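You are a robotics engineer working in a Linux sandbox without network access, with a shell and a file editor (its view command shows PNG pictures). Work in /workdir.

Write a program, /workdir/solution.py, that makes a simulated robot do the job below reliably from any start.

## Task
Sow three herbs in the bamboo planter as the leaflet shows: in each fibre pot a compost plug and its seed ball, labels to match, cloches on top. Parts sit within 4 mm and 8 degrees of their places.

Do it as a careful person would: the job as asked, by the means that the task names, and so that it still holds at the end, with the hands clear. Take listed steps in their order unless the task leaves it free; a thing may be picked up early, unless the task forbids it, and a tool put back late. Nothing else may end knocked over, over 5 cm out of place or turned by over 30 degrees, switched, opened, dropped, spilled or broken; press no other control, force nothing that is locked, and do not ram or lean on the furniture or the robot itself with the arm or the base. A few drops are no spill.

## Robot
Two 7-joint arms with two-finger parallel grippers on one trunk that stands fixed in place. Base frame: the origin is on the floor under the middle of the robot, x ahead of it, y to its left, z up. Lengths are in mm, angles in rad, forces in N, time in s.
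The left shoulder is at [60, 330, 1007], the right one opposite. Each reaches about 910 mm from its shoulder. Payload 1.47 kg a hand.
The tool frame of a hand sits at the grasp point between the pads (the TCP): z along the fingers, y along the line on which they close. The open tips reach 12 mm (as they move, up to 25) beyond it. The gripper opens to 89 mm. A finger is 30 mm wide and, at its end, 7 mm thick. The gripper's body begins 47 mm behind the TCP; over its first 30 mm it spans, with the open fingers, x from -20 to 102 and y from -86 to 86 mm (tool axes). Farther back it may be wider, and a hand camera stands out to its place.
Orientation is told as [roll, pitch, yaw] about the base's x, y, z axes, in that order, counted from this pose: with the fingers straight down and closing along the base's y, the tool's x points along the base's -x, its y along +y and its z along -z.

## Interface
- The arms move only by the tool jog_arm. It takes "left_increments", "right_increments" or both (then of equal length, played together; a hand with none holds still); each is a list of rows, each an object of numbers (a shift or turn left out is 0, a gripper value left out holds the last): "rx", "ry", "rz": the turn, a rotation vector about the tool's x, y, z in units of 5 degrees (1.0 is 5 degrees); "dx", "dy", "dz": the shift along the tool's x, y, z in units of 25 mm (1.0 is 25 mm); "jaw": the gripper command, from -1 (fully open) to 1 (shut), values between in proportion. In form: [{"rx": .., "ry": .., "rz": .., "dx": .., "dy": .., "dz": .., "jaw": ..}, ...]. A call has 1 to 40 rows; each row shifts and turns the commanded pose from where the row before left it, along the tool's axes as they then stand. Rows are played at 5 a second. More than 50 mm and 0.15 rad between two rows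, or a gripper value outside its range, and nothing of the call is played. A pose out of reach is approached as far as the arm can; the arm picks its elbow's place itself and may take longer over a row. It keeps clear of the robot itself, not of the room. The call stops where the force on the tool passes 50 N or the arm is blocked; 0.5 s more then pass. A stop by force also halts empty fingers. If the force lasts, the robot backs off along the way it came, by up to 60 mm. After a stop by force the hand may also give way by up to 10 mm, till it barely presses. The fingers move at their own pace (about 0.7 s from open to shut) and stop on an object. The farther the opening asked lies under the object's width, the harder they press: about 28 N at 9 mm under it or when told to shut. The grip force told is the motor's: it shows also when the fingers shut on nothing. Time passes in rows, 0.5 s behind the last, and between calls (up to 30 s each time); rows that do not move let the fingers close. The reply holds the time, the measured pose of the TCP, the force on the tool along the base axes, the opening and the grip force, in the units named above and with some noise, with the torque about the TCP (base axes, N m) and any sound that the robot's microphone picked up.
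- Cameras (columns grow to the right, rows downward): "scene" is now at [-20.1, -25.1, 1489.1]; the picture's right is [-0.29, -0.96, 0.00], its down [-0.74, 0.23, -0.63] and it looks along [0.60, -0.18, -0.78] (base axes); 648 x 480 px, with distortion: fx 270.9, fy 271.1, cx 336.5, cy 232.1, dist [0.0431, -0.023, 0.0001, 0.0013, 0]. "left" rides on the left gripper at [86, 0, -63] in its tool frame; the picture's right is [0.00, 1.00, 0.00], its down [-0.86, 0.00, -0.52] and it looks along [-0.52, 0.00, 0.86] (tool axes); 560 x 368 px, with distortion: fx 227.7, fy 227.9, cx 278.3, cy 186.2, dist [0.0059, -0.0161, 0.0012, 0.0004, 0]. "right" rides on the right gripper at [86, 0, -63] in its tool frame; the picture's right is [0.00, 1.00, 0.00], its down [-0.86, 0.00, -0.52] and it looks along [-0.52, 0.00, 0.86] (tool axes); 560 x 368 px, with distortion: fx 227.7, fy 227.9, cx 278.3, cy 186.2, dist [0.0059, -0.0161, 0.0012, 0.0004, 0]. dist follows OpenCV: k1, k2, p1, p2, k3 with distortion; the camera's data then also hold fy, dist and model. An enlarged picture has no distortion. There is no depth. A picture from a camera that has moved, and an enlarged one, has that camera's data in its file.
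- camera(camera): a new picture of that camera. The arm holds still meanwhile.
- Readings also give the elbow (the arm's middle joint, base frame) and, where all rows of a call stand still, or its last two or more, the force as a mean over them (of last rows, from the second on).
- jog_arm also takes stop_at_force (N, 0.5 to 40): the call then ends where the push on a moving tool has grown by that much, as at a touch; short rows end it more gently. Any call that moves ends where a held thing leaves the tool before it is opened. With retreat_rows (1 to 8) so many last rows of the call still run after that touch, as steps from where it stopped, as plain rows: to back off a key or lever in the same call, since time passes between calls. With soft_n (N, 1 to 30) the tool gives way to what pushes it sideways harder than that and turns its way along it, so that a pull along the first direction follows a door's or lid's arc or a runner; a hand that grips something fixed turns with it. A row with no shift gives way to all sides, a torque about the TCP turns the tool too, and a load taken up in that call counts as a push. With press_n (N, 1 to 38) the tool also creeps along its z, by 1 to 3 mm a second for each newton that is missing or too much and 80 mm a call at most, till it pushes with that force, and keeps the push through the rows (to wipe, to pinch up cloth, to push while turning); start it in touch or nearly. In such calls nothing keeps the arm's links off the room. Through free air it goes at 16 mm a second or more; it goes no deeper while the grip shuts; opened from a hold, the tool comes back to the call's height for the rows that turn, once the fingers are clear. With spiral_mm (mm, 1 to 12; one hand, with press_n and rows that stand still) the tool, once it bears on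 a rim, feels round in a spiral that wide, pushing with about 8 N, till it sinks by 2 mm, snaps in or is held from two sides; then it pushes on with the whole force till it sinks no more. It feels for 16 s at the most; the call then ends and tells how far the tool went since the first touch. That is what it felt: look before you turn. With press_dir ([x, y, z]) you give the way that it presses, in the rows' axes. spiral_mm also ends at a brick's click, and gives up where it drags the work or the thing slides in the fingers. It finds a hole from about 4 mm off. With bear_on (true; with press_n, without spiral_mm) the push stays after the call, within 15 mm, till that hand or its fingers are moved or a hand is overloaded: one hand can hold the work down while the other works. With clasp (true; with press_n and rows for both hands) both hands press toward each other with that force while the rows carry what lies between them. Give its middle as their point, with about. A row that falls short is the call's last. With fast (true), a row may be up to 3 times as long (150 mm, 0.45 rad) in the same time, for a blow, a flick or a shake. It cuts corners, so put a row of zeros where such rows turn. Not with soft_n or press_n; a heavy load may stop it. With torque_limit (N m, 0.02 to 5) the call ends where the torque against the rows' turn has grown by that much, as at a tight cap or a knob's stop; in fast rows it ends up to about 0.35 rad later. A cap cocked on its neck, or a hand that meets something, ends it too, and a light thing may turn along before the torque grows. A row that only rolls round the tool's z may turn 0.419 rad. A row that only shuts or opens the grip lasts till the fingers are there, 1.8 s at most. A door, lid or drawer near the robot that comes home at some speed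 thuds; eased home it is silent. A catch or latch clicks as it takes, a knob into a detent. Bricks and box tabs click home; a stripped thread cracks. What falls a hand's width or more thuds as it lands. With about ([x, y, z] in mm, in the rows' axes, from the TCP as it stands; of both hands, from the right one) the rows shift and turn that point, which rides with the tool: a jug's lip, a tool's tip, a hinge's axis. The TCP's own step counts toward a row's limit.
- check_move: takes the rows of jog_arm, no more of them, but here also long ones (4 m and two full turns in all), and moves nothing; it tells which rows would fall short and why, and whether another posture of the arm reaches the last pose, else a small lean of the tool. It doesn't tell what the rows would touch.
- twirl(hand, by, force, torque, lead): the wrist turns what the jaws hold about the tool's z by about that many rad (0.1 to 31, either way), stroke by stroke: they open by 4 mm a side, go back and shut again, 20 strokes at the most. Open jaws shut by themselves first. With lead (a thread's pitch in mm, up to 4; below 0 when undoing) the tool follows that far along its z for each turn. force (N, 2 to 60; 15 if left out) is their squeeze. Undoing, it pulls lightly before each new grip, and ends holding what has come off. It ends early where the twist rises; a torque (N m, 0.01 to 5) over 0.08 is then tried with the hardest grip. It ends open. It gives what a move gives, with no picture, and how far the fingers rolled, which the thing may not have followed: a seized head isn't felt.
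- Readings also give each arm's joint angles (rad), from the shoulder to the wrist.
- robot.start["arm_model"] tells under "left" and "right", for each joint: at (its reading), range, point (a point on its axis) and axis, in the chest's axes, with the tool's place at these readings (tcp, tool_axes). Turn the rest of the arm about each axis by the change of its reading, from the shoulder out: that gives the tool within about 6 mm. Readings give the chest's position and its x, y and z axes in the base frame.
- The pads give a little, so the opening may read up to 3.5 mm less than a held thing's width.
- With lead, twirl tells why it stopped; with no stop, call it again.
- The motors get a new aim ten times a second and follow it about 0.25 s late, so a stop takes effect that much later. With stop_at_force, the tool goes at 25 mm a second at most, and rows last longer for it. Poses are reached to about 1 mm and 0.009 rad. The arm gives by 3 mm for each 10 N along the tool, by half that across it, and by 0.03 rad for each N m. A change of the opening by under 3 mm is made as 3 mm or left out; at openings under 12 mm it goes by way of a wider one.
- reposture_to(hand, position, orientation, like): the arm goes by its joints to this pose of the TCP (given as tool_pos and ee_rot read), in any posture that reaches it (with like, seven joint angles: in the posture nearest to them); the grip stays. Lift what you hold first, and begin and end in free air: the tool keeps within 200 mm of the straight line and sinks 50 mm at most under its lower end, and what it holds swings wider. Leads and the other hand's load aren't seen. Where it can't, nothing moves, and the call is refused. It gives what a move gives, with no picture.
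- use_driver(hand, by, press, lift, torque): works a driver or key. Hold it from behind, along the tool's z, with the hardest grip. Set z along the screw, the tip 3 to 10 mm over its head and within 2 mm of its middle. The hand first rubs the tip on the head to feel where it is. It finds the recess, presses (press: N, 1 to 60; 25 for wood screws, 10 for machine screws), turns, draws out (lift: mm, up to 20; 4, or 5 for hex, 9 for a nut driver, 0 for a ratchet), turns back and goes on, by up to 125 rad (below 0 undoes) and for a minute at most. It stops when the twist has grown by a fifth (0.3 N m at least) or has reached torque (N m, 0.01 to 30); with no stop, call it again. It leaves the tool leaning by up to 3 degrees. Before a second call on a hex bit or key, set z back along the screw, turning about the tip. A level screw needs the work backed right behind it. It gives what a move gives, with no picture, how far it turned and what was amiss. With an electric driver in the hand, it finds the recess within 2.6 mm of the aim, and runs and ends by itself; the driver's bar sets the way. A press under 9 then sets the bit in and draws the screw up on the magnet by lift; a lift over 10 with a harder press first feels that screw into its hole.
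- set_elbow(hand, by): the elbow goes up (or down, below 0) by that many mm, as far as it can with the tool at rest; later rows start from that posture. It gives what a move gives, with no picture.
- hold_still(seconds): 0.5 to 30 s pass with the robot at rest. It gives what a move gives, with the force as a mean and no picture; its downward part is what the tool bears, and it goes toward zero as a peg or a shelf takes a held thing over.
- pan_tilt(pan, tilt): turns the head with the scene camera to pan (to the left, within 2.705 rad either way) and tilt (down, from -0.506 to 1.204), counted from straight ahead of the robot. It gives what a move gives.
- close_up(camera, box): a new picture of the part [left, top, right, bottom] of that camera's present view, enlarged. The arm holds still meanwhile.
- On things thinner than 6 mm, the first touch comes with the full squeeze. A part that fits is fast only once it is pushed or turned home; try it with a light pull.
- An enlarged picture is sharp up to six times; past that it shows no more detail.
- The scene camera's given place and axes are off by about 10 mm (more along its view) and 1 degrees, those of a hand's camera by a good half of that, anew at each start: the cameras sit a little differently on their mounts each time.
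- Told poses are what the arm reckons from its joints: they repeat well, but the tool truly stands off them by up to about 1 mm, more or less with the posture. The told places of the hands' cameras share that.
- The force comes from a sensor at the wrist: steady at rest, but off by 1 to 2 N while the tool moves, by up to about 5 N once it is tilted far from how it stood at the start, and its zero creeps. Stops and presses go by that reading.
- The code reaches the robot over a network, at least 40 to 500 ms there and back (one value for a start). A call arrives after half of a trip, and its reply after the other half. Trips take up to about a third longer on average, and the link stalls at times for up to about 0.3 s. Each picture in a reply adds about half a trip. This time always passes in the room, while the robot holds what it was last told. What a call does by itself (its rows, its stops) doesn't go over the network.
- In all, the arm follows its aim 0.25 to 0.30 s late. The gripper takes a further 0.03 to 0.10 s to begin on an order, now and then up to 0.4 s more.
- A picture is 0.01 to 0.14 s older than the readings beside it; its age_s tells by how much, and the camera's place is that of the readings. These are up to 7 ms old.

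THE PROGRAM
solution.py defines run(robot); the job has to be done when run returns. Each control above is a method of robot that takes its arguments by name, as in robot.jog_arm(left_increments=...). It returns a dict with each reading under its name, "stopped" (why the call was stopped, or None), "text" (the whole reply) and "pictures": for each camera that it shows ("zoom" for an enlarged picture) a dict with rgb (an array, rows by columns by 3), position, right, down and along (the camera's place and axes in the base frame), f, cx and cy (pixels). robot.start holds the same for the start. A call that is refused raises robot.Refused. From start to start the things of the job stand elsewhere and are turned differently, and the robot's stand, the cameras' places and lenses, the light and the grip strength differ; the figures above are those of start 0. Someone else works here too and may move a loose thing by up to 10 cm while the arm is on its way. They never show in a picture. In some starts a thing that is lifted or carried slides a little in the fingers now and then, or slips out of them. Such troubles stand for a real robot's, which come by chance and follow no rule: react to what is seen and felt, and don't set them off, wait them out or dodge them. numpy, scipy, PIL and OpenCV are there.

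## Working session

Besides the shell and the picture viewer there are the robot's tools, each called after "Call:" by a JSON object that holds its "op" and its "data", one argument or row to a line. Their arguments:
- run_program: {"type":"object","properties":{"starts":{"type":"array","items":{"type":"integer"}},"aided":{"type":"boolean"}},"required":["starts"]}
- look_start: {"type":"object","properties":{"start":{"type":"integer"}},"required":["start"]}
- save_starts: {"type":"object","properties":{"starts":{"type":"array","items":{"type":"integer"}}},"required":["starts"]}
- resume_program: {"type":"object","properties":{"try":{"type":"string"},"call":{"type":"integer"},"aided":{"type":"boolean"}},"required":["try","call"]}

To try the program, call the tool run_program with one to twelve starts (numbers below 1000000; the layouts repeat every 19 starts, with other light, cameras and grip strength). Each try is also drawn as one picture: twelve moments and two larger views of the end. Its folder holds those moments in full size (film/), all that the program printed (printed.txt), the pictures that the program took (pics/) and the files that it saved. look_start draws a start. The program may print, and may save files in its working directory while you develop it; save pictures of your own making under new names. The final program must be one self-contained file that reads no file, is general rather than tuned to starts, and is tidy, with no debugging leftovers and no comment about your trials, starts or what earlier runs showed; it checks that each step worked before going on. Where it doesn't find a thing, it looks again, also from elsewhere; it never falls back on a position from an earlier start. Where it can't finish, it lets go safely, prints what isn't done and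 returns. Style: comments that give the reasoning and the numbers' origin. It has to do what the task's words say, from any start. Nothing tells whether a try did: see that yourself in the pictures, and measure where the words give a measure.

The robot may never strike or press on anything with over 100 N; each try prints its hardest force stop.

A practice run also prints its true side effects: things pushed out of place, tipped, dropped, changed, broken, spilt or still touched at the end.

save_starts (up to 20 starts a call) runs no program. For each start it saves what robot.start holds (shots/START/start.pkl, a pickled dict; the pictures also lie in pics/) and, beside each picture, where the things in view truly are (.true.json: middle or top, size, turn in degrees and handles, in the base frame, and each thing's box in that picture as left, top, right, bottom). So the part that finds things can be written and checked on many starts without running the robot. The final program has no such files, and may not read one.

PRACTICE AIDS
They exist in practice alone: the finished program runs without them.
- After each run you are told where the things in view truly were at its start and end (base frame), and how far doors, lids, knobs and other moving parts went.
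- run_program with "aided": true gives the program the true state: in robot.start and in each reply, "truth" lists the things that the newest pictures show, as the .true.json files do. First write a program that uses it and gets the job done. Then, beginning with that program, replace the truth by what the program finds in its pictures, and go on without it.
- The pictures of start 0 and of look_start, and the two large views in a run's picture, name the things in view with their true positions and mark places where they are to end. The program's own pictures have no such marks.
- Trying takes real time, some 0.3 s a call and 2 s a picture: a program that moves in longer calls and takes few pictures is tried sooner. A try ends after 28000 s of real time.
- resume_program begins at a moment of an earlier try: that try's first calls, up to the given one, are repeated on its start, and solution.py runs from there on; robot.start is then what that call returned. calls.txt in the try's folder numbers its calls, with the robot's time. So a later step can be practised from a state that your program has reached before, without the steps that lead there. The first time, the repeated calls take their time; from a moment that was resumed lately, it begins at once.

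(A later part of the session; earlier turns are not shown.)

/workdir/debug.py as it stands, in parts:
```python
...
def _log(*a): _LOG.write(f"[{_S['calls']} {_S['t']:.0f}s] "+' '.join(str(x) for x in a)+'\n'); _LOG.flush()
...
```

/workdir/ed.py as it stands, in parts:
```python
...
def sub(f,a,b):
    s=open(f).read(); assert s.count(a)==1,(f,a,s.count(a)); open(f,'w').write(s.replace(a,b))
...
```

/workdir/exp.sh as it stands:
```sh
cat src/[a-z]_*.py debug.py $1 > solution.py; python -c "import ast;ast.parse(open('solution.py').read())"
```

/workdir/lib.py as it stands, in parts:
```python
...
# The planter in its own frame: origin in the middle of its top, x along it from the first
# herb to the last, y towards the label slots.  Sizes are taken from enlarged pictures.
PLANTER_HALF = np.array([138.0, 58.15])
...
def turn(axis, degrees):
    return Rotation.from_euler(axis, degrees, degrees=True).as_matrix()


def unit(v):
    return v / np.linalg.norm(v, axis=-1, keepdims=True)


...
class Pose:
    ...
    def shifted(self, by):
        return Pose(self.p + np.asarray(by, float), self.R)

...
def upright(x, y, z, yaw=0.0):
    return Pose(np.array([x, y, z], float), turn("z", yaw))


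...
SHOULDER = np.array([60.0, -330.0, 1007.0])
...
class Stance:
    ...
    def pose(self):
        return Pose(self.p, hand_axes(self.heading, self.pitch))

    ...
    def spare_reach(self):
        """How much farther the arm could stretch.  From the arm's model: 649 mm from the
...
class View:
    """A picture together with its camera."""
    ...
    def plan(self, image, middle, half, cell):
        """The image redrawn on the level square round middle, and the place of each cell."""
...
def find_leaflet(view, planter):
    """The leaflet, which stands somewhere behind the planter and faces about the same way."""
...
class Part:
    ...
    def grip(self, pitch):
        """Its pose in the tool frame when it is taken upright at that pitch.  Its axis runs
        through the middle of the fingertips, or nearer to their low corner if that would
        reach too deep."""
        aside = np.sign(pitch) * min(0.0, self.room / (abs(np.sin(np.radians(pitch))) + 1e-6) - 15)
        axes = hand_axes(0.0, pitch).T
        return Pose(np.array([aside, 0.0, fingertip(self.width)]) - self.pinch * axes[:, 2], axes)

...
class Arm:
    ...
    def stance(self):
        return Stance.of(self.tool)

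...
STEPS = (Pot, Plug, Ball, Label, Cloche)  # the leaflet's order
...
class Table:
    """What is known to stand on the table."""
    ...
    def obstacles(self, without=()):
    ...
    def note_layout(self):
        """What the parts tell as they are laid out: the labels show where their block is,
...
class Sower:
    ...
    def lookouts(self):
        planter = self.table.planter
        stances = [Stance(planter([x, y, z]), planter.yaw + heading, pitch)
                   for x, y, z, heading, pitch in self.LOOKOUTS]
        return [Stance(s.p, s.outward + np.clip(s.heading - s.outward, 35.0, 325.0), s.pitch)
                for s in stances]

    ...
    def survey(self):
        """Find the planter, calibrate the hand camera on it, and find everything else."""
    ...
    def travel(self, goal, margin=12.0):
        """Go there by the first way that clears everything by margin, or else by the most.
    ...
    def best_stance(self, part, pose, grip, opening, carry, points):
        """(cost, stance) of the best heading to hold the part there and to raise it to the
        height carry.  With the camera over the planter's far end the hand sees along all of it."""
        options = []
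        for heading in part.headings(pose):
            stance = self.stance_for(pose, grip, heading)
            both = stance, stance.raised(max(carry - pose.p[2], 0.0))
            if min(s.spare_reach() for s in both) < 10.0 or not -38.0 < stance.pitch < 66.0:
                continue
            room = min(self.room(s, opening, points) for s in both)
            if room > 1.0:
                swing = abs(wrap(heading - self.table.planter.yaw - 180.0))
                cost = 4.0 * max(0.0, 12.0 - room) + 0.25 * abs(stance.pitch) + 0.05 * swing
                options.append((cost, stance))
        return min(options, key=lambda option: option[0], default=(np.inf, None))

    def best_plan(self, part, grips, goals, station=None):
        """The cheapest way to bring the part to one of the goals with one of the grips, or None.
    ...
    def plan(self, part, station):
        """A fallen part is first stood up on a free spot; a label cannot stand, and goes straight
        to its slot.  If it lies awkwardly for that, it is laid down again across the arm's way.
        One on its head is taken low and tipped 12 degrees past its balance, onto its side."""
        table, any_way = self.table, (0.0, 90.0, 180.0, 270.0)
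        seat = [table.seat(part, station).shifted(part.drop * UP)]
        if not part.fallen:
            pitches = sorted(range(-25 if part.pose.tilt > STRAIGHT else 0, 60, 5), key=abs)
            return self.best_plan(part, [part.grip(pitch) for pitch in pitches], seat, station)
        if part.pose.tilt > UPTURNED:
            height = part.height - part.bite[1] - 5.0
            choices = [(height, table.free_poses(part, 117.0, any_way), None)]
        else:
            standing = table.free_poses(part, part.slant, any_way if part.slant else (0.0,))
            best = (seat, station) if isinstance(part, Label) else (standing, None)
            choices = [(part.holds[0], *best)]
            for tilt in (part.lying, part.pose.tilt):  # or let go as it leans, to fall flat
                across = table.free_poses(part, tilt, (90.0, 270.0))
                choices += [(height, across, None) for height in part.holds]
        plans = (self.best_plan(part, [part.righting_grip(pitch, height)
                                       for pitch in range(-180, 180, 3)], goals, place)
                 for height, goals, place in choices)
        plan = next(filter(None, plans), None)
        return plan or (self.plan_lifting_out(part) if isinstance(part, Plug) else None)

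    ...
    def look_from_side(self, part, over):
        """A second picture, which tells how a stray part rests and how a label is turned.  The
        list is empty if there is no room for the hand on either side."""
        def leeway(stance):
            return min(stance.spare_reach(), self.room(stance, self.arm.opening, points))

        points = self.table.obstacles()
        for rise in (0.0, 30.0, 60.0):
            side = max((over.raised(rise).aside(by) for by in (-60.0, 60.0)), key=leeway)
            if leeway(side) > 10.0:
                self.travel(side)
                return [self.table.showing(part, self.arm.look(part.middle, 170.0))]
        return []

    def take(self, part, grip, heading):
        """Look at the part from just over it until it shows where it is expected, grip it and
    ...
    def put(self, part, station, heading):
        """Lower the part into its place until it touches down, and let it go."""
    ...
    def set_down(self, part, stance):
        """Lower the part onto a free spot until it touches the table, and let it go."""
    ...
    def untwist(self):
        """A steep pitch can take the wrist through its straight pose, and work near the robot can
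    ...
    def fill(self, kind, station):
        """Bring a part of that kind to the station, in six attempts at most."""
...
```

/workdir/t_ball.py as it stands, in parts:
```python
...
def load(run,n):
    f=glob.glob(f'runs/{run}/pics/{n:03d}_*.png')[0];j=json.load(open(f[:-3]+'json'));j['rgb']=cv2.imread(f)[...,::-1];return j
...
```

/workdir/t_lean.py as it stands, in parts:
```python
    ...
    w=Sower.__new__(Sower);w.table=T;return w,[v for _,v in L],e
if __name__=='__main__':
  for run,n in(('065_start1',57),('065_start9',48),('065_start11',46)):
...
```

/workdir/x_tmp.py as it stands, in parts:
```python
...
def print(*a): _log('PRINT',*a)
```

```bash
cd /workdir && cat > t_moved.py <<'E'
from lib import *
import lib,json,glob,sys,pickle
def layout(n):
    T={}
    for f in glob.glob(f'shots/{n}/pics/*.true.json'):
        d=json.load(open(f)); d=d if isinstance(d,list) else d.get('things',d)
        for t in d: T[(t['name'],tuple(t['centre']))]=t
    T=list(T.values()); pl=[t for t in T if 'planter' in t['name']][0]
    tb=Table(upright(*pl['centre'][:2],774,pl['yaw']))
    st=pickle.load(open(f'shots/{n}/start.pkl','rb'))
    tb.leaflet=find_leaflet(View(st['pictures']['scene']),tb.planter)
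    for t in T:
        for k in STEPS:
            if k.name in t['name']:
                col=getattr(lib,t['name'].split()[0]) if k in(Ball,Label) else None
                tb.parts.append(k(col,upright(*t['centre'][:2],740+k.stand,t['yaw'])))
    tb.note_layout(); w=Sower.__new__(Sower); w.table=tb; return w,tb
if __name__=='__main__':
  rng=np.random.default_rng(0)
  for n in range(int(sys.argv[1]),int(sys.argv[2])):
    w,T=layout(n); allp=list(T.parts); out=[]
    for k in (Pot,Plug,Cloche):
        T.parts=[p for p in allp if STEPS.index(type(p))>=STEPS.index(k)]
        bad=tot=0; why=[]
        for p in [p for p in T.parts if type(p) is k]:
            home=p.pose; pts=T.obstacles([p]); r=p.body[:,0].max()
            for a in range(0,360,30):
                p.pose=home.shifted(turn('z',a)@[90,0,0])
                if np.linalg.norm((pts-p.pose.p)[pts[:,2]<830][:,:2],axis=1).min()<r+5: continue
                tot+=1
                if not (w.plan(p,1)): bad+=1; why.append(round(np.linalg.norm((p.pose.p-SHOULDER)[:2])))
            p.pose=home
        out.append((k.__name__,bad,tot,why))
    print(n,len(allp),T.leaflet is not None,round(max(np.linalg.norm((p.pose.p-SHOULDER)[:2]) for p in allp)),out,flush=True)
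E
(OMP_NUM_THREADS=1 timeout 560 python t_moved.py 0 10 > mv0.txt 2>&1 &) ; OMP_NUM_THREADS=1 timeout 560 python t_moved.py 10 19 > mv1.txt 2>&1; sleep 15; cat mv0.txt mv1.txt
```

```text
0 15 True 821 [('Pot', 0, 15, []), ('Plug', 0, 28, []), ('Cloche', 2, 20, [908, 909])]
1 15 True 812 [('Pot', 0, 11, []), ('Plug', 0, 26, []), ('Cloche', 2, 16, [899, 900])]
2 15 True 834 [('Pot', 0, 9, []), ('Plug', 0, 30, []), ('Cloche', 4, 27, [921, 900, 899, 921])]
3 15 True 854 [('Pot', 0, 12, []), ('Plug', 0, 32, []), ('Cloche', 4, 18, [942, 923, 917, 940])]
4 15 True 808 [('Pot', 0, 14, []), ('Plug', 0, 32, []), ('Cloche', 2, 17, [896, 893])]
5 15 True 811 [('Pot', 0, 17, []), ('Plug', 0, 32, []), ('Cloche', 2, 23, [898, 899])]
6 15 True 848 [('Pot', 0, 5, []), ('Plug', 0, 25, []), ('Cloche', 7, 27, [930, 920, 919, 937, 918, 910, 934])]
7 15 True 824 [('Pot', 0, 18, []), ('Plug', 0, 30, []), ('Cloche', 3, 24, [912, 892, 910])]
8 15 False 823 [('Pot', 0, 9, []), ('Plug', 0, 30, []), ('Cloche', 5, 25, [913, 901, 903, 899, 898])]
9 15 False 785 [('Pot', 0, 20, []), ('Plug', 0, 28, []), ('Cloche', 0, 16, [])]
10 15 True 824 [('Pot', 0, 13, []), ('Plug', 0, 32, []), ('Cloche', 3, 19, [913, 895, 909])]
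11 15 True 850 [('Pot', 0, 9, []), ('Plug', 0, 29, []), ('Cloche', 4, 18, [938, 917, 914, 936])]
12 15 True 806 [('Pot', 2, 14, [724, 694]), ('Plug', 0, 28, []), ('Cloche', 2, 15, [893, 893])]
13 15 True 861 [('Pot', 0, 10, []), ('Plug', 0, 28, []), ('Cloche', 5, 21, [950, 932, 896, 922, 946])]
14 15 True 843 [('Pot', 0, 13, []), ('Plug', 0, 28, []), ('Cloche', 6, 19, [906, 896, 932, 914, 905, 929])]
15 15 True 857 [('Pot', 0, 7, []), ('Plug', 0, 32, []), ('Cloche', 5, 23, [947, 930, 894, 916, 942])]
16 15 True 829 [('Pot', 0, 8, []), ('Plug', 0, 32, []), ('Cloche', 4, 18, [916, 894, 896, 916])]
17 15 True 859 [('Pot', 0, 9, []), ('Plug', 0, 30, []), ('Cloche', 6, 21, [894, 948, 930, 894, 919, 944])]
18 15 True 864 [('Pot', 0, 8, []), ('Plug', 0, 28, []), ('Cloche', 5, 22, [953, 936, 901, 923, 949])]
```

```bash
cd /workdir && cat ed.py && python - <<'E'
from ed import *
sub(E,'''        height carry.  With the camera over the planter's far end the hand sees along all of it."""
''','''        height carry.  With the camera over the planter's far end the hand sees along all of it.
        The last 10 mm of the reach, with the elbow all but straight, are a last resort."""
''')
sub(E,'''            if min(s.spare_reach() for s in both) < 10.0 or not -38.0 < stance.pitch < 66.0:
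                continue
''','''            spare = min(s.spare_reach() for s in both)
            if spare < 1.0 or not -38.0 < stance.pitch < 66.0:
                continue
''')
sub(E,'''                options.append((cost, stance))
''','''                options.append((cost + (200.0 - 10.0 * spare if spare < 10.0 else 0.0), stance))
''')
sub(E,"else 0, 60, 5), key=abs)","else 0, 70, 5), key=abs)")
sub(E,"for rise in (0.0, 30.0, 60.0):","for rise in (0.0, 30.0, 60.0, 90.0):")
E
cat > x_far.py <<'E'

# dev only: carry the farthest cloche out to the edge of the reach, forget that, then do the cloches
def _sow(s):
    s.survey(); T=s.table
    c=max((p for p in T.parts if isinstance(p,Cloche)),key=lambda p:np.linalg.norm((p.pose.p-SHOULDER)[:2]))
    home=c.pose; d=unit((home.p-SHOULDER)*[1,1,0])
    for D in np.arange(_D,880,-1.0):
        goal=upright(*(SHOULDER+D*d)[:2],T.z)
        plan=s.best_plan(c,[c.grip(p) for p in (55,60,65)],[goal])
        if plan: break
    _log('FAR',D,goal.p,plan.put.spare_reach())
    s.take(c,plan.grip,plan.take.heading); s.set_down(c,plan.put); c.pose=home
    s.untwist(); s.travel(s.lookouts()[1])
    for st in (0,1,2): s.fill(Cloche,st)
    s.untwist(); s.travel(s.lookouts()[1])
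Sower.sow=_sow
Sower.report=lambda s:None
_D=904
E
sh exp.sh x_far.py; cat src/[a-z]_*.py > lib.py
```

```text
A,B,C,D,E=['/workdir/src/'+n+'.py' for n in('a_head','b_view','c_parts','d_arm','e_job')]
def sub(f,a,b):
    s=open(f).read(); assert s.count(a)==1,(f,a,s.count(a)); open(f,'w').write(s.replace(a,b))
def between(f,a,b,new):
    s=open(f).read(); i=s.index(a); j=s.index(b,i); open(f,'w').write(s[:i]+new+s[j:])
```

Call:
{"op": "run_program", "data": {
  "starts": [10,13,6],
  "aided": true
}}

```text
start 10: the program ran to its end; ended at 212 s after 97 calls; force stops 0; side effects: none; picture: runs/069_start10/film.png
truly, at the start (base frame, mm): bamboo planter middle [670.0, -227.0, 757.0], turned -50.0 degrees; fibre pot middle [415.0, -174.0, 769.0], turned -55.0 degrees; compost plug middle [300.0, -90.0, 761.0], turned -59.0 degrees; red seed ball middle [547.0, -307.0, 761.0], turned -44.0 degrees; red basil label middle [637.0, -409.0, 794.0], turned -53.0 degrees; clear cloche middle [759.0, -525.0, 780.0], turned -56.0 degrees; fibre pot middle [489.0, -102.0, 769.0], turned -54.0 degrees; compost plug middle [372.0, -40.0, 761.0], turned -29.0 degrees; yellow seed ball middle [475.0, -237.0, 761.0], turned -44.0 degrees; yellow dill label middle [667.0, -449.0, 794.0], turned -53.0 degrees; clear cloche middle [848.0, -341.0, 780.0], turned -53.0 degrees; fibre pot middle [556.0, -9.0, 769.0], turned -28.0 degrees; compost plug middle [461.0, 73.0, 761.0], turned -20.0 degrees; blue seed ball middle [511.0, -272.0, 761.0], turned -44.0 degrees; blue parsley label middle [607.0, -369.0, 794.0], turned -53.0 degrees; clear cloche middle [872.0, -472.0, 780.0], turned -40.0 degrees
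truly, at the end (base frame, mm): bamboo planter middle [670.0, -227.0, 757.0], turned -50.0 degrees; fibre pot middle [415.0, -174.0, 769.0], turned -55.0 degrees; compost plug middle [300.0, -90.0, 761.0], turned -59.0 degrees; red seed ball middle [547.0, -307.0, 761.0], turned -44.0 degrees; red basil label middle [634.0, -410.0, 794.0], turned -53.0 degrees; clear cloche middle [605.0, -167.0, 814.0], turned -86.0 degrees; fibre pot middle [489.0, -102.0, 769.0], turned -54.0 degrees; compost plug middle [372.0, -40.0, 761.0], turned -29.0 degrees; yellow seed ball middle [475.0, -237.0, 761.0], turned -44.0 degrees; yellow dill label middle [662.0, -447.0, 794.0], turned -54.0 degrees; clear cloche middle [662.0, -235.0, 814.0], turned -75.0 degrees; fibre pot middle [556.0, -9.0, 769.0], turned -28.0 degrees; compost plug middle [461.0, 73.0, 761.0], turned -20.0 degrees; blue seed ball middle [511.0, -272.0, 761.0], turned -44.0 degrees; blue parsley label middle [604.0, -371.0, 794.0], turned -53.0 degrees; clear cloche middle [951.0, -488.0, 780.0], turned 6.0 degrees
Station 1: the cloche is not where it was.
Station 2: the cloche is not where it was.
The hand finds no cloche that it can get at.

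start 13: the program ran to its end; ended at 287 s after 144 calls; force stops 0; side effects: none; picture: runs/069_start13/film.png
truly, at the start (base frame, mm): bamboo planter middle [691.0, -211.0, 757.0], turned -46.0 degrees; fibre pot middle [396.0, -176.0, 769.0], turned -44.0 degrees; compost plug middle [342.0, -106.0, 761.0], turned -73.0 degrees; red seed ball middle [553.0, -280.0, 761.0], turned -45.0 degrees; red basil label middle [653.0, -349.0, 794.0], turned -29.0 degrees; clear cloche middle [734.0, -481.0, 780.0], turned -36.0 degrees; fibre pot middle [476.0, -104.0, 769.0], turned -55.0 degrees; compost plug middle [392.0, -47.0, 761.0], turned -49.0 degrees; yellow seed ball middle [482.0, -210.0, 761.0], turned -45.0 degrees; yellow dill label middle [697.0, -373.0, 794.0], turned -29.0 degrees; clear cloche middle [813.0, -389.0, 780.0], turned -62.0 degrees; fibre pot middle [539.0, -27.0, 769.0], turned -69.0 degrees; compost plug middle [415.0, 36.0, 761.0], turned -33.0 degrees; blue seed ball middle [518.0, -245.0, 761.0], turned -45.0 degrees; blue parsley label middle [609.0, -325.0, 794.0], turned -29.0 degrees; clear cloche middle [908.0, -480.0, 780.0], turned -59.0 degrees
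truly, at the end (base frame, mm): bamboo planter middle [691.0, -211.0, 757.0], turned -46.0 degrees; fibre pot middle [396.0, -176.0, 769.0], turned -44.0 degrees; compost plug middle [342.0, -106.0, 761.0], turned -73.0 degrees; red seed ball middle [553.0, -280.0, 761.0], turned -45.0 degrees; red basil label middle [653.0, -349.0, 794.0], turned -29.0 degrees; clear cloche middle [683.0, -218.0, 814.0], turned -34.0 degrees; fibre pot middle [476.0, -104.0, 769.0], turned -55.0 degrees; compost plug middle [392.0, -47.0, 761.0], turned -49.0 degrees; yellow seed ball middle [482.0, -210.0, 761.0], turned -45.0 degrees; yellow dill label middle [697.0, -373.0, 794.0], turned -29.0 degrees; clear cloche middle [622.0, -154.0, 814.0], turned -77.0 degrees; fibre pot middle [539.0, -27.0, 769.0], turned -69.0 degrees; compost plug middle [415.0, 36.0, 761.0], turned -33.0 degrees; blue seed ball middle [518.0, -245.0, 761.0], turned -45.0 degrees; blue parsley label middle [609.0, -325.0, 794.0], turned -29.0 degrees; clear cloche middle [744.0, -282.0, 814.0], turned -30.0 degrees
Station 2: the cloche is not in the fingers as it should be.
Station 3: the cloche is not where it was.
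Station 3: the planter is not where it was.

start 6: the program ran to its end; ended at 219 s after 102 calls; force stops 0; side effects: none; picture: runs/069_start6/film.png
truly, at the start (base frame, mm): bamboo planter middle [642.0, -233.0, 757.0], turned -33.0 degrees; fibre pot middle [408.0, -159.0, 769.0], turned -52.0 degrees; compost plug middle [311.0, -74.0, 761.0], turned -54.0 degrees; red seed ball middle [523.0, -292.0, 761.0], turned -43.0 degrees; red basil label middle [611.0, -388.0, 794.0], turned -47.0 degrees; clear cloche middle [761.0, -519.0, 780.0], turned -35.0 degrees; fibre pot middle [469.0, -92.0, 769.0], turned -43.0 degrees; compost plug middle [375.0, -39.0, 761.0], turned -60.0 degrees; yellow seed ball middle [450.0, -224.0, 761.0], turned -43.0 degrees; yellow dill label middle [644.0, -425.0, 794.0], turned -47.0 degrees; clear cloche middle [900.0, -318.0, 780.0], turned -34.0 degrees; fibre pot middle [526.0, -19.0, 769.0], turned -56.0 degrees; compost plug middle [444.0, 28.0, 761.0], turned -14.0 degrees; blue seed ball middle [486.0, -258.0, 761.0], turned -43.0 degrees; blue parsley label middle [577.0, -351.0, 794.0], turned -47.0 degrees; clear cloche middle [893.0, -490.0, 780.0], turned -41.0 degrees
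truly, at the end (base frame, mm): bamboo planter middle [642.0, -233.0, 757.0], turned -33.0 degrees; fibre pot middle [408.0, -159.0, 769.0], turned -52.0 degrees; compost plug middle [311.0, -74.0, 761.0], turned -54.0 degrees; red seed ball middle [523.0, -292.0, 761.0], turned -43.0 degrees; red basil label middle [611.0, -388.0, 794.0], turned -47.0 degrees; clear cloche middle [636.0, -242.0, 814.0], turned -35.0 degrees; fibre pot middle [469.0, -92.0, 769.0], turned -43.0 degrees; compost plug middle [375.0, -39.0, 761.0], turned -60.0 degrees; yellow seed ball middle [450.0, -224.0, 761.0], turned -43.0 degrees; yellow dill label middle [644.0, -425.0, 794.0], turned -47.0 degrees; clear cloche middle [562.0, -194.0, 814.0], turned -49.0 degrees; fibre pot middle [526.0, -19.0, 769.0], turned -56.0 degrees; compost plug middle [444.0, 28.0, 761.0], turned -14.0 degrees; blue seed ball middle [486.0, -258.0, 761.0], turned -43.0 degrees; blue parsley label middle [577.0, -351.0, 794.0], turned -47.0 degrees; clear cloche middle [710.0, -290.0, 814.0], turned -26.0 degrees
Station 3: the cloche is not where it was.
```

```bash
cd /workdir && for s in 10 13 6; do echo == $s; sed -n '/FAR/,$p' runs/069_start$s/log.txt | cut -c1-230 | grep -v "planter True" | head -$([ $s = 10 ] && echo 75 || echo 24); done
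```

```text
== 10
[18 35s] FAR 904.0 [ 950.68 -484.6   738.57] 2.2171814585379934
[19 47s]   jaws 44.0 44.1 0.0
[20 54s]   move [ 860.8 -459.2  899.7] 135 65.0 top 974 {'pace': 40.0} err [-0.2  0.3 -1.3] [ 0.4  0.3 -0. ] q [ 0.1  1.  -0.3  1.2 -1.3  0.5  1.9] F [-0.1, -0.1, 3.6] 44.1 0.1 
[21 57s]   move [ 860.8 -459.2  859.7] 135 65.0 top 860 {'pace': 10.0, 'touch': 8.0} err [-0.1  0.2 -0.5] [ 0.2 -0.2 -0.1] q [ 0.1  1.  -0.3  1.2 -1.3  0.5  2. ] F [0.1, -0.3, 3.5] 44.1 0.0 
[22 57s]   fit 11 cloche m 0.99 seen 0.83 d [-0.9  -1.47  0.02] tilt 0.0 | est-true [-1.06  0.66 -1.46] tilt 0
[23 57s]   fit 12 cloche m 0.99 seen 0.83 d [-0.01  0.02  0.03] tilt 0.0 | est-true [-1.05  0.68 -1.43] tilt 0
[24 60s]   move [ 859.1 -459.5  828.7] 135 65.0 top 829 {'pace': 6.0, 'touch': 4.0} err [ 1.  -0.2  0.2] [-0.2 -0.1 -0.1] q [ 0.2  1.1 -0.4  1.1 -1.4  0.5  2. ] F [0.1, -0.5, 3.5] 44.1 0.1 
[25 61s]   jaws 10.0 18.1 18.6
[26 62s]   move [ 860.2 -459.7  863.1] 135 65.3 top 863 {'pace': 12.0} err [ 0.8 -0.1 -0.4] [ 0.   0.1 -0.1] q [ 0.1  1.  -0.3  1.2 -1.4  0.5  2. ] F [0.0, -0.4, 3.1] 18.1 18.2 
[27 66s]   move [ 933.9 -484.6  862.7] 180 65.0 top 863 {'pace': 30.0} err [-0.2  0.   0.2] [-0.2  0.1  0.1] q [-0.5  1.6  0.9  0.6 -0.9  0.1  0. ] F [-0.2, 0.6, 0.8] 18.1 18.6 
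[28 69s]    reply ['the right wrist leant on something, up to 14 N'] [934.0, -487.2, 829.9] [0.1, 0.6, 0.8] 18.1
[28 69s]   move [ 933.9 -484.6  824.7] 180 65.0 top 825 {'pace': 4.0, 'touch': 3.0} err [ 0.1 -2.6  5.2] [ 0.2 -0.3 -0.2] q [-0.3  1.7  0.9  0.4 -0.6  0.1 -0.4] F [0.1, 0.6, 0.8] 18.1 18.5 
[29 70s]    reply ['the right wrist leant on something, up to 11 N'] [934.0, -487.0, 829.6] [0.0, 0.5, 1.1] 39.7
[29 70s]   jaws 40.0 39.7 0.0
[30 72s]    reply ['the right wrist leant on something, up to 11 N'] [934.4, -486.0, 871.4] [0.2, 0.6, 1.2] 39.7
[30 72s]   move [ 934.  -487.   874.6] 180 65.2 top 875 {'pace': 15.0} err [ 0.4  1.  -3.2] [0.  0.  0.5] q [-0.4  1.5  0.7  0.6 -0.7  0.  -0.1] F [0.2, 0.6, 1.2] 39.7 0.0 
[31 77s]   move [ 575.2 -162.3  962.6] 131 20 top 963 {'pace': 40.0} err [-0.2  0.9 -1.1] [-0.   0.2 -0.1] q [ 0.4  0.2  0.1  1.9 -0.4  1.   1.5] F [0.2, 0.2, 1.7] 39.7 0.0 
[31 77s] PLAN cloche 0 [ 847. -340.  739.] Cloche tilt 0 take 165 25 put 135 25 [ 605. -167.  868.] True
[32 79s]   jaws 44.0 43.7 0.0
[33 83s]   move [ 847.6 -339.7  904.5] 165 25.0 top 962 {'pace': 40.0} err [ 0.4  0.3 -0.5] [-0.1  0.2  0.1] q [-0.   1.   0.1  0.9 -0.2  0.8  0.4] F [0.0, 0.6, 1.0] 43.7 0.1 
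[34 86s]   move [ 847.6 -339.7  864.5] 165 25.0 top 865 {'pace': 10.0, 'touch': 8.0} err [ 0.4  0.4 -0. ] [-0.1  0.2  0.1] q [-0.   1.   0.1  1.  -0.3  0.8  0.4] F [0.5, 0.6, 1.0] 43.7 0.1 
[35 86s]   fit 13 cloche m 0.00 seen 0.86 d [0. 0. 0.] tilt 0.0 | est-true [55.72 57.5  -1.46] tilt 0
[35 86s] PRINT Station 1: the cloche is not where it was.
[36 87s]   move [ 847.  -339.8  888.6] 165 24.8 top 889 {'pace': 15.0} err [ 0.1  0.9 -0.1] [-0.2  0.  -0. ] q [-0.   1.   0.1  1.  -0.2  0.8  0.4] F [0.6, 0.8, 0.9] 43.7 0.1 
[37 93s]   move [ 616.4 -271.9  948.6] 41 0 top 949 {'pace': 40.0} err [ 0.  -0.1 -0.9] [ 0.3 -0.3 -0.2] q [ 0.3  0.3 -0.2  1.7  0.1  1.1  2.5] F [-0.1, 0.5, -0.1] 43.7 0.0 
[39 100s]   move [ 839.7 -304.   947.8] 179 20.0 top 948 {'pace': 40.0} err [-0.1 -0.  -0.2] [-0.1 -0.1 -0.2] q [-0.   1.   0.2  0.7 -0.2  1.1  0.1] F [0.2, 0.7, 0.5] 43.7 0.0 
[40 102s]   move [ 839.7 -304.   940.3] 179 20.0 top 940 {'pace': 10.0, 'touch': 8.0} err [-0.4  0.5 -0.1] [-0.1 -0.1 -0.2] q [-0.   1.   0.2  0.7 -0.2  1.1  0.1] F [0.4, 0.7, 0.1] 43.7 0.1 
[41 103s]   jaws 89.0 88.4 0.1
[43 105s]   move [ 838.9 -373.9  940.3] 179 20.0 top 940 {'pace': 40.0} err [ 0.5  0.1 -0.1] [-0.  -0.1 -0.1] q [-0.1  1.   0.2  0.7 -0.2  1.1  0. ] F [0.2, 0.7, 0.4] 88.4 0.1 
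[43 105s]   jaws 89.0 88.4 0.1
[44 105s]   SEAT 16 cloche 0 False
[44 105s]   SEAT 16 cloche 1 False
[44 105s]   SEAT 16 cloche 2 False
[44 105s] STRAY True cloche Cloche [ 951.59 -488.12  738.57] 0 None | est-true [ 0.59 -0.12 -1.43] tilt 0
[44 105s] PLAN cloche 0 [ 758. -524.  739.] Cloche tilt 0 take 165 10 put 135 10 [ 607. -171.  866.] True
[45 112s]   jaws 44.0 44.3 0.0
[46 115s]   move [ 763.1 -524.9  902.8] 165 10.0 top 940 {'pace': 40.0} err [-0.4  0.4  0.9] [ 0.2 -0.1 -0.2] q [-0.4  0.9  0.2  0.9 -0.1  1.1  0.1] F [0.4, 0.6, 0.3] 44.3 0.1 
[47 118s]   move [ 763.1 -524.9  862.8] 165 10.0 top 863 {'pace': 10.0, 'touch': 8.0} err [-0.4  0.4  0.2] [-0.2  0.2 -0.2] q [-0.4  0.9  0.2  1.  -0.2  1.   0.1] F [0.4, 0.5, 0.3] 44.1 0.0 
[48 118s]   fit 17 cloche m 0.94 seen 0.95 d [ 1.47 -0.65 -0.08] tilt 0.0 | est-true [-0.09 -0.18 -1.52] tilt 0
[49 120s]   move [ 763.5 -526.4  862.7] 165 10.0 top 863 {'pace': 10.0, 'touch': 8.0} err [ 0.5  0.1 -0.6] [-0.2  0.2 -0.2] q [-0.4  0.9  0.2  1.  -0.2  1.   0.1] F [0.2, 0.5, 0.4] 44.1 0.1 
[50 120s]   fit 18 cloche m 0.93 seen 0.93 d [ 0.25 -0.09 -0.04] tilt 0.0 | est-true [ 0.01 -0.43 -1.56] tilt 0
[51 122s]   move [ 763.6 -526.7  831.7] 165 10.0 top 832 {'pace': 6.0, 'touch': 4.0} err [0.6 0.2 0. ] [ 0.2  0.  -0.2] q [-0.4  1.   0.2  1.  -0.1  1.   0.1] F [0.1, 0.4, 0.6] 44.1 0.1 
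[52 124s]   jaws 10.0 18.1 19.2
[53 126s]   move [ 764.2 -526.4  865.6] 165 9.9 top 866 {'pace': 12.0} err [ 0.6 -0.5  0.3] [ 0.2 -0.1  0. ] q [-0.4  0.9  0.2  1.  -0.1  1.1  0. ] F [0.1, 0.4, 0.1] 18.1 18.9 
[54 131s]   move [ 607.9 -170.4  944.7] 135 9.9 top 945 {'pace': 30.0} err [ 0.   0.6 -0.6] [-0.1  0.   0.1] q [ 0.2  0.3  0.2  1.7 -0.2  1.   1.3] F [0.1, 0.1, 0.5] 18.1 19.0 
[55 134s]   move [ 607.9 -170.4  904.7] 135 9.9 top 905 {'pace': 10.0, 'touch': 8.0} err [ 0.1 -0.  -0.3] [-0.1  0.   0.1] q [ 0.2  0.3  0.2  1.8 -0.3  0.9  1.3] F [0.2, 0.4, 0.5] 18.1 18.5 
[56 134s]   fit 19 cloche m 0.97 seen 0.53 d [-0.33  0.27 -0.25] tilt 0.8 | est-true [-1.74 -0.05 -2.23] tilt 0
[56 134s]   fit 19 cloche m 0.97 seen 0.53 d [-0.33  0.28 -0.25] tilt 0.8 | est-true [-1.73 -0.05 -2.24] tilt 0
[57 137s]   move [ 607.7 -170.4  865.7] 135 9.9 top 866 {'pace': 4.0, 'touch': 3.0} err [0.4 0.1 0.1] [-0.1  0.   0.1] q [ 0.2  0.4  0.2  1.8 -0.3  0.8  1.3] F [0.1, 0.2, 0.8] 18.1 18.6 
[58 138s]   jaws 40.0 39.7 0.1
[59 140s]   move [ 608.1 -170.3  910.8] 135 10.0 top 911 {'pace': 15.0} err [-0.3 -0.3  0.4] [-0.1  0.1  0. ] q [ 0.2  0.3  0.2  1.8 -0.3  1.   1.3] F [0.2, 0.5, 0.5] 39.7 0.1 
[60 140s]   SEAT 20 cloche 0 True [ 0.   -0.33] 0.4
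[60 140s] INSPECT cloche 0 0.33 [ 0.   -0.33] 0.4
[60 140s] PLAN cloche 1 [ 873. -471.  739.] Cloche tilt 0 take 150 35 put 135 35 [ 659. -231.  868.] True
[61 142s]   jaws 44.0 43.7 0.1
[62 146s]   move [ 869.6 -469.3  904.6] 150 35.0 top 911 {'pace': 40.0} err [ 0.1 -0.8 -0.5] [ 0.1 -0.1  0.1] q [-0.2  1.   0.1  0.9 -0.4  0.7  0.6] F [0.3, 0.4, 1.8] 43.7 0.0 
[63 148s]   move [ 869.6 -469.3  864.6] 150 35.0 top 865 {'pace': 10.0, 'touch': 8.0} err [-0.5 -0.5 -0.6] [ 0.1 -0.1  0.1] q [-0.2  1.1  0.   0.9 -0.4  0.6  0.7] F [0.4, 0.5, 1.8] 43.7 0.0 
[64 148s]   fit 21 cloche m 0.00 seen 0.82 d [-0.4   3.23  0.  ] tilt 0.0 | est-true [-76.17  19.34  -1.48] tilt 0
[64 148s] PRINT Station 2: the cloche is not where it was.
[65 150s]   move [ 868.3 -469.7  888.6] 150 35.0 top 889 {'pace': 15.0} err [ 0.3 -0.1  0.1] [ 0.1 -0.1 -0. ] q [-0.2  1.   0.   0.9 -0.4  0.7  0.6] F [0.2, 0.2, 1.8] 43.7 0.1 
[66 156s]   move [ 616.4 -272.2  948.6] 41 0 top 949 {'pace': 40.0} err [ 0.3  1.  -0.3] [-0.3  0.1 -0.2] q [ 0.2  0.3 -0.1  1.7  0.   1.1  2.5] F [0.0, 0.3, 0.2] 43.7 0.0 
[68 162s]   move [ 822.1 -426.4  948.4] 170 35.0 top 948 {'pace': 40.0} err [ 1.  -0.1 -0.4] [0.1 0.1 0. ] q [-0.3  0.7  0.2  1.4 -0.3  0.5  0.3] F [0.2, 0.7, 0.9] 43.7 0.0 
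[69 164s]   move [ 822.1 -426.4  932.2] 170 35.0 top 932 {'pace': 10.0, 'touch': 8.0} err [ 0.2 -0.5 -0.1] [ 0.   0.1 -0. ] q [-0.3  0.7  0.3  1.4 -0.4  0.5  0.3] F [0.4, 0.6, 1.1] 43.7 0.2 
[70 165s]   jaws 89.0 88.8 0.1
[72 168s]   move [ 810.1 -495.4  932.2] 170 35.0 top 932 {'pace': 40.0} err [0.2 0.6 0.4] [0.1 0.1 0. ] q [-0.5  0.7  0.3  1.4 -0.3  0.5  0.1] F [0.1, 0.6, 0.9] 88.8 0.0 
[72 168s]   jaws 89.0 88.8 0.0
[73 168s]   SEAT 24 cloche 1 False
[73 168s]   SEAT 24 cloche 2 False
[73 168s] STRAY False
[74 174s]   move [ 611.4 -232.5  940.3] 186 20.0 top 940 {'pace': 40.0} err [ 1.8  1.2 -1.4] [ 0.  -0.1 -0.3] q [-0.3  0.1  0.5  2.1 -0.2  0.6  0.2] F [0.2, 0.4, -0.1] 88.8 0.0 
[75 175s]   move [ 611.4 -232.5  940.3] 186 20.0 top 940 {'pace': 10.0, 'touch': 8.0} err [ 1.1 -0.2 -0.2] [ 0.  -0.1 -0.3] q [-0.3  0.1  0.5  2.1 -0.2  0.6  0.2] F [0.3, 0.2, 0.0] 88.8 0.0 
[75 175s]   jaws 89.0 88.8 0.0
[77 178s]   move [ 619.3 -302.1  940.3] 186 20.0 top 940 {'pace': 40.0} err [1.2 0.6 0.3] [-0.  -0.1 -0.1] q [-0.4  0.1  0.5  2.1 -0.1  0.6 -0. ] F [0.0, 0.8, 0.1] 88.8 0.0 
[77 178s]   jaws 89.0 88.8 0.0
[78 178s]   SEAT 26 cloche 1 False
== 13
[18 30s] FAR 904.0 [ 950.31 -486.73  739.02] 2.3044477028975052
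[19 42s]   jaws 44.0 44.5 0.1
[20 49s]   move [ 896.7 -467.5  900.2] 135 65.0 top 974 {'pace': 40.0} err [0.9 0.4 0.3] [-0.1  0.   0.1] q [-0.1  1.1  0.   0.9 -1.4  0.7  1.7] F [0.5, 1.0, -1.2] 44.5 0.1 
[21 52s]   move [ 896.7 -467.5  860.2] 135 65.0 top 860 {'pace': 10.0, 'touch': 8.0} err [-0.1  0.3 -0.1] [0.  0.1 0.1] q [-0.   1.2 -0.   0.8 -1.4  0.6  1.8] F [0.7, 0.9, -1.1] 44.2 0.0 
[22 52s]   fit 11 cloche m 1.00 seen 0.82 d [-1.04  0.13  0.04] tilt 0.0 | est-true [-0.04  1.45 -0.96] tilt 0
[23 54s]   move [ 896.1 -466.7  829.2] 135 65.0 top 829 {'pace': 6.0, 'touch': 4.0} err [ 0.  -0.4  0.8] [0.2 0.3 0.1] q [-0.   1.3 -0.   0.8 -1.4  0.6  1.8] F [0.8, 0.8, 0.9] 44.2 0.1 
[24 56s]   jaws 10.0 17.6 18.0
[25 57s]   move [ 895.9 -467.1  864.2] 135 64.8 top 864 {'pace': 12.0} err [-0.4 -0.2 -0.3] [-0.1 -0.  -0. ] q [-0.   1.2 -0.   0.9 -1.4  0.6  1.8] F [0.6, 1.1, -1.6] 17.6 18.8 
[26 61s]   move [ 933.5 -486.7  863.9] 180 65.0 top 864 {'pace': 30.0} err [ 0.3 -0.3 -0.1] [-0.2  0.  -0.1] q [-0.5  1.6  0.9  0.6 -1.   0.1  0. ] F [0.8, 0.9, -0.9] 17.6 18.8 
[27 64s]    reply ["stopped in row 11 (right hand): the force on the tool changed by as much as was asked; the commanded pose now lies on the row's line, as far along as the tool g"] [933.6, -487.2, 829.8] [0.7, 0.9, 0.2] 17.6
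[27 64s]   move [ 933.5 -486.7  825.2] 180 65.0 top 825 {'pace': 4.0, 'touch': 3.0} err [ 0.1 -0.5  4.6] [-0.2 -0.1 -0.1] q [-0.3  1.7  0.9  0.3 -0.7  0.1 -0.3] F [0.7, 0.9, 0.2] 17.6 18.6 STOPPED
[28 65s]   jaws 40.0 40.0 0.1
[29 66s]   move [ 933.6 -487.2  874.6] 180 65.1 top 875 {'pace': 15.0} err [ 0.   0.2 -0.2] [ 0.2 -0.1  0.2] q [-0.5  1.5  0.9  0.6 -1.   0.1  0. ] F [0.6, 0.8, -0.5] 40.0 0.0 
[30 71s]   move [ 593.6 -152.3  963. ] 134 20 top 963 {'pace': 40.0} err [-0.4  0.7 -0.3] [-0.2  0.  -0.1] q [-0.1  0.3  0.6  1.8 -0.6  1.1  1.5] F [-0.1, 0.2, -0.2] 40.0 0.1 
[30 71s] PLAN cloche 0 [ 814. -388.  739.] Cloche tilt 0 take 150 20 put 135 20 [ 625. -157.  868.] True
[31 72s]   jaws 44.0 44.2 0.0
[32 76s]   move [ 816.3 -389.9  904.6] 150 20.0 top 963 {'pace': 40.0} err [ 0.1  0.2 -0.8] [-0.1 -0.1  0. ] q [-0.3  0.9  0.4  1.  -0.6  1.   0.7] F [-0.1, 0.6, -0.1] 44.2 0.2 
[33 79s]   move [ 816.3 -389.9  864.6] 150 20.0 top 865 {'pace': 10.0, 'touch': 8.0} err [-0.2 -0.4 -0.4] [-0.1 -0.1  0. ] q [-0.3  1.   0.4  1.  -0.6  0.9  0.8] F [0.0, 0.7, 0.0] 44.2 0.1 
[34 79s]   fit 12 cloche m 1.00 seen 0.84 d [-0.5  -0.09  0.08] tilt 0.0 | est-true [ 0.44  0.81 -0.97] tilt 0
[35 82s]   move [ 815.9 -389.6  833.7] 150 20.0 top 834 {'pace': 6.0, 'touch': 4.0} err [-0.5  0.1  0.5] [0.1 0.2 0. ] q [-0.3  1.   0.4  1.1 -0.6  0.9  0.8] F [-0.1, 0.3, 0.1] 44.2 0.0 
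[36 83s]   jaws 10.0 17.6 20.0
[37 84s]   move [ 815.4 -389.4  868.3] 150 19.8 top 868 {'pace': 12.0} err [0.  0.2 0.1] [-0.  0.  0.] q [-0.3  1.   0.4  1.  -0.6  0.9  0.8] F [0.0, 0.4, -0.5] 17.6 19.7 
[38 89s]   move [ 624.2 -156.6  907.3] 135 19.8 top 907 {'pace': 30.0} err [ 0.1 -0.3  1. ] [ 0.2  0.1 -0. ] q [ 0.   0.4  0.5  1.8 -0.6  1.   1.6] F [-0.2, 0.5, -0.4] 17.6 19.5 
[39 89s]   fit 13 cloche m 1.00 seen 0.50 d [-0.55 -0.29  0.24] tilt 0.4 | est-true [ 0.6   0.46 -0.92] tilt 0
== 6
[18 32s] FAR 904.0 [ 948.34 -497.56  739.47] 2.363525248435735
[19 44s]   jaws 44.0 44.1 0.0
[20 51s]   move [ 880.6 -479.1  900.6] 150 65.0 top 974 {'pace': 40.0} err [-0.3  0.9 -0.6] [0.1 0.1 0.2] q [ 0.4  1.3 -0.8  1.2  0.7 -0.1  0.2] F [0.5, 1.0, 1.7] 44.1 0.0 
[21 54s]   move [ 880.6 -479.1  860.6] 150 65.0 top 861 {'pace': 10.0, 'touch': 8.0} err [0.4 0.4 0.6] [0.1 0.1 0.2] q [ 0.4  1.3 -0.8  1.2  0.7 -0.1  0.3] F [0.7, 0.6, 2.0] 44.1 0.0 
[22 54s]   fit 11 cloche m 1.00 seen 0.82 d [-0.86 -2.29  0.18] tilt 0.0 | est-true [ 0.14  1.02 -0.35] tilt 0
[23 56s]   move [ 878.6 -480.6  860.8] 150 65.0 top 861 {'pace': 10.0, 'touch': 8.0} err [ 0.5  0.6 -0. ] [ 0.  -0.2 -0.4] q [ 0.4  1.3 -0.8  1.2  0.7 -0.1  0.3] F [0.3, 0.4, 1.8] 44.1 0.0 
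[24 56s]   fit 12 cloche m 1.00 seen 0.80 d [-0.02 -0.08  0.13] tilt 0.0 | est-true [ 0.08  0.96 -0.22] tilt 0
[25 58s]   move [ 878.5 -480.6  829.9] 150 65.0 top 830 {'pace': 6.0, 'touch': 4.0} err [0.7 0.5 0.5] [0.1 0.1 0.1] q [ 0.4  1.4 -0.8  1.1  0.7 -0.1  0.3] F [0.3, 0.6, 1.8] 44.1 0.1 
[26 60s]   jaws 10.0 17.7 19.4
[27 61s]   move [ 879.2 -480.3  864.4] 150 64.9 top 864 {'pace': 12.0} err [ 0.3  0.  -0.5] [0.  0.  0.1] q [ 0.4  1.3 -0.8  1.2  0.7 -0.1  0.3] F [0.7, 0.7, 1.4] 17.7 19.3 
[28 64s]   move [ 931.6 -497.6  863.9] 180 65.0 top 864 {'pace': 30.0} err [ 0.5 -0.  -0.3] [0.2 0.2 0. ] q [-0.4  1.5  0.6  0.7 -0.3 -0.  -0.4] F [0.2, 1.2, 1.1] 17.7 19.5 
[29 67s]    reply ["stopped in row 10 (right hand): the force on the tool changed by as much as was asked; the commanded pose now lies on the row's line, as far along as the tool g"] [931.5, -496.8, 831.1] [0.4, 1.3, 2.4] 17.7
[29 67s]   move [ 931.6 -497.6  825.6] 180 65.0 top 826 {'pace': 4.0, 'touch': 3.0} err [-0.1  0.8  5.5] [-0.2  0.1  0. ] q [-0.4  1.6  0.7  0.6 -0.3  0.  -0.5] F [0.4, 1.3, 2.4] 17.7 19.1 STOPPED
[30 68s]   jaws 40.0 39.7 0.1
[31 70s]   move [ 931.4 -496.9  876. ] 180 64.9 top 876 {'pace': 15.0} err [-0.1 -1.   0.5] [-0.2 -0.  -0.1] q [-0.4  1.4  0.6  0.7 -0.2 -0.  -0.4] F [0.1, 1.0, 1.8] 40.0 0.1 
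[32 72s]   move [ 800.6 -472.7 1069.5] 180 64.9 top 1069 {} err [-0.4  0.1  0.1] [ 0.3 -0.   0. ] q [-0.8  0.6  0.7  1.7 -0.2 -0.1 -0.2] F [0.0, 1.1, 1.5] 40.0 0.0 
[34 80s]   move [ 533.2 -198.3 1003.5] 147 20 top 1100 {'pace': 40.0} err [-0.8  1.1  0.8] [0.3 0.  0.2] q [-0.5 -0.2  0.9  2.1 -0.2  0.9  1. ] F [0.0, -0.2, 0.5] 40.0 0.0 
[35 83s]   move [ 533.2 -198.3  963.5] 147 20 top 963 {'pace': 10.0, 'touch': 8.0} err [-1.3  0.4  0.6] [0.4 0.1 0.1] q [-0.5 -0.1  0.9  2.2 -0.3  0.8  1.1] F [-0.3, -0.1, 0.8] 40.0 0.1 
[36 85s]   move [ 533.2 -198.3  963.5] 147 20 top 963 {'pace': 10.0, 'touch': 8.0} err [-0.4  0.2 -0.3] [-0.1  0.2  0.2] q [-0.5 -0.1  0.9  2.2 -0.3  0.8  1.1] F [0.0, 0.1, 0.6] 39.7 0.0 
[36 85s] PLAN cloche 0 [ 900. -316.  739.] Cloche tilt 0 take 165 40 put 150 40 [ 557. -191.  868.] True
[37 86s]   jaws 44.0 43.5 0.0
[38 90s]   move [ 894.8 -314.4  905.2] 165 40.0 top 963 {'pace': 40.0} err [-0.1 -0.8  0.8] [-0.1  0.  -0.3] q [-0.2  1.1  0.6  0.9 -1.1  0.7  0.8] F [-0.2, 0.4, 0.8] 43.5 0.0 
[39 93s]   move [ 894.8 -314.4  865.2] 165 40.0 top 865 {'pace': 10.0, 'touch': 8.0} err [-0.5  0.4  0.5] [-0.1  0.   0.2] q [-0.2  1.2  0.6  0.9 -1.1  0.6  0.8] F [0.3, 0.4, 1.0] 43.5 0.0 
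[40 93s]   fit 13 cloche m 1.00 seen 0.81 d [ 0.55 -1.39  0.14] tilt 0.0 | est-true [ 0.09  0.68 -0.43] tilt 0
```

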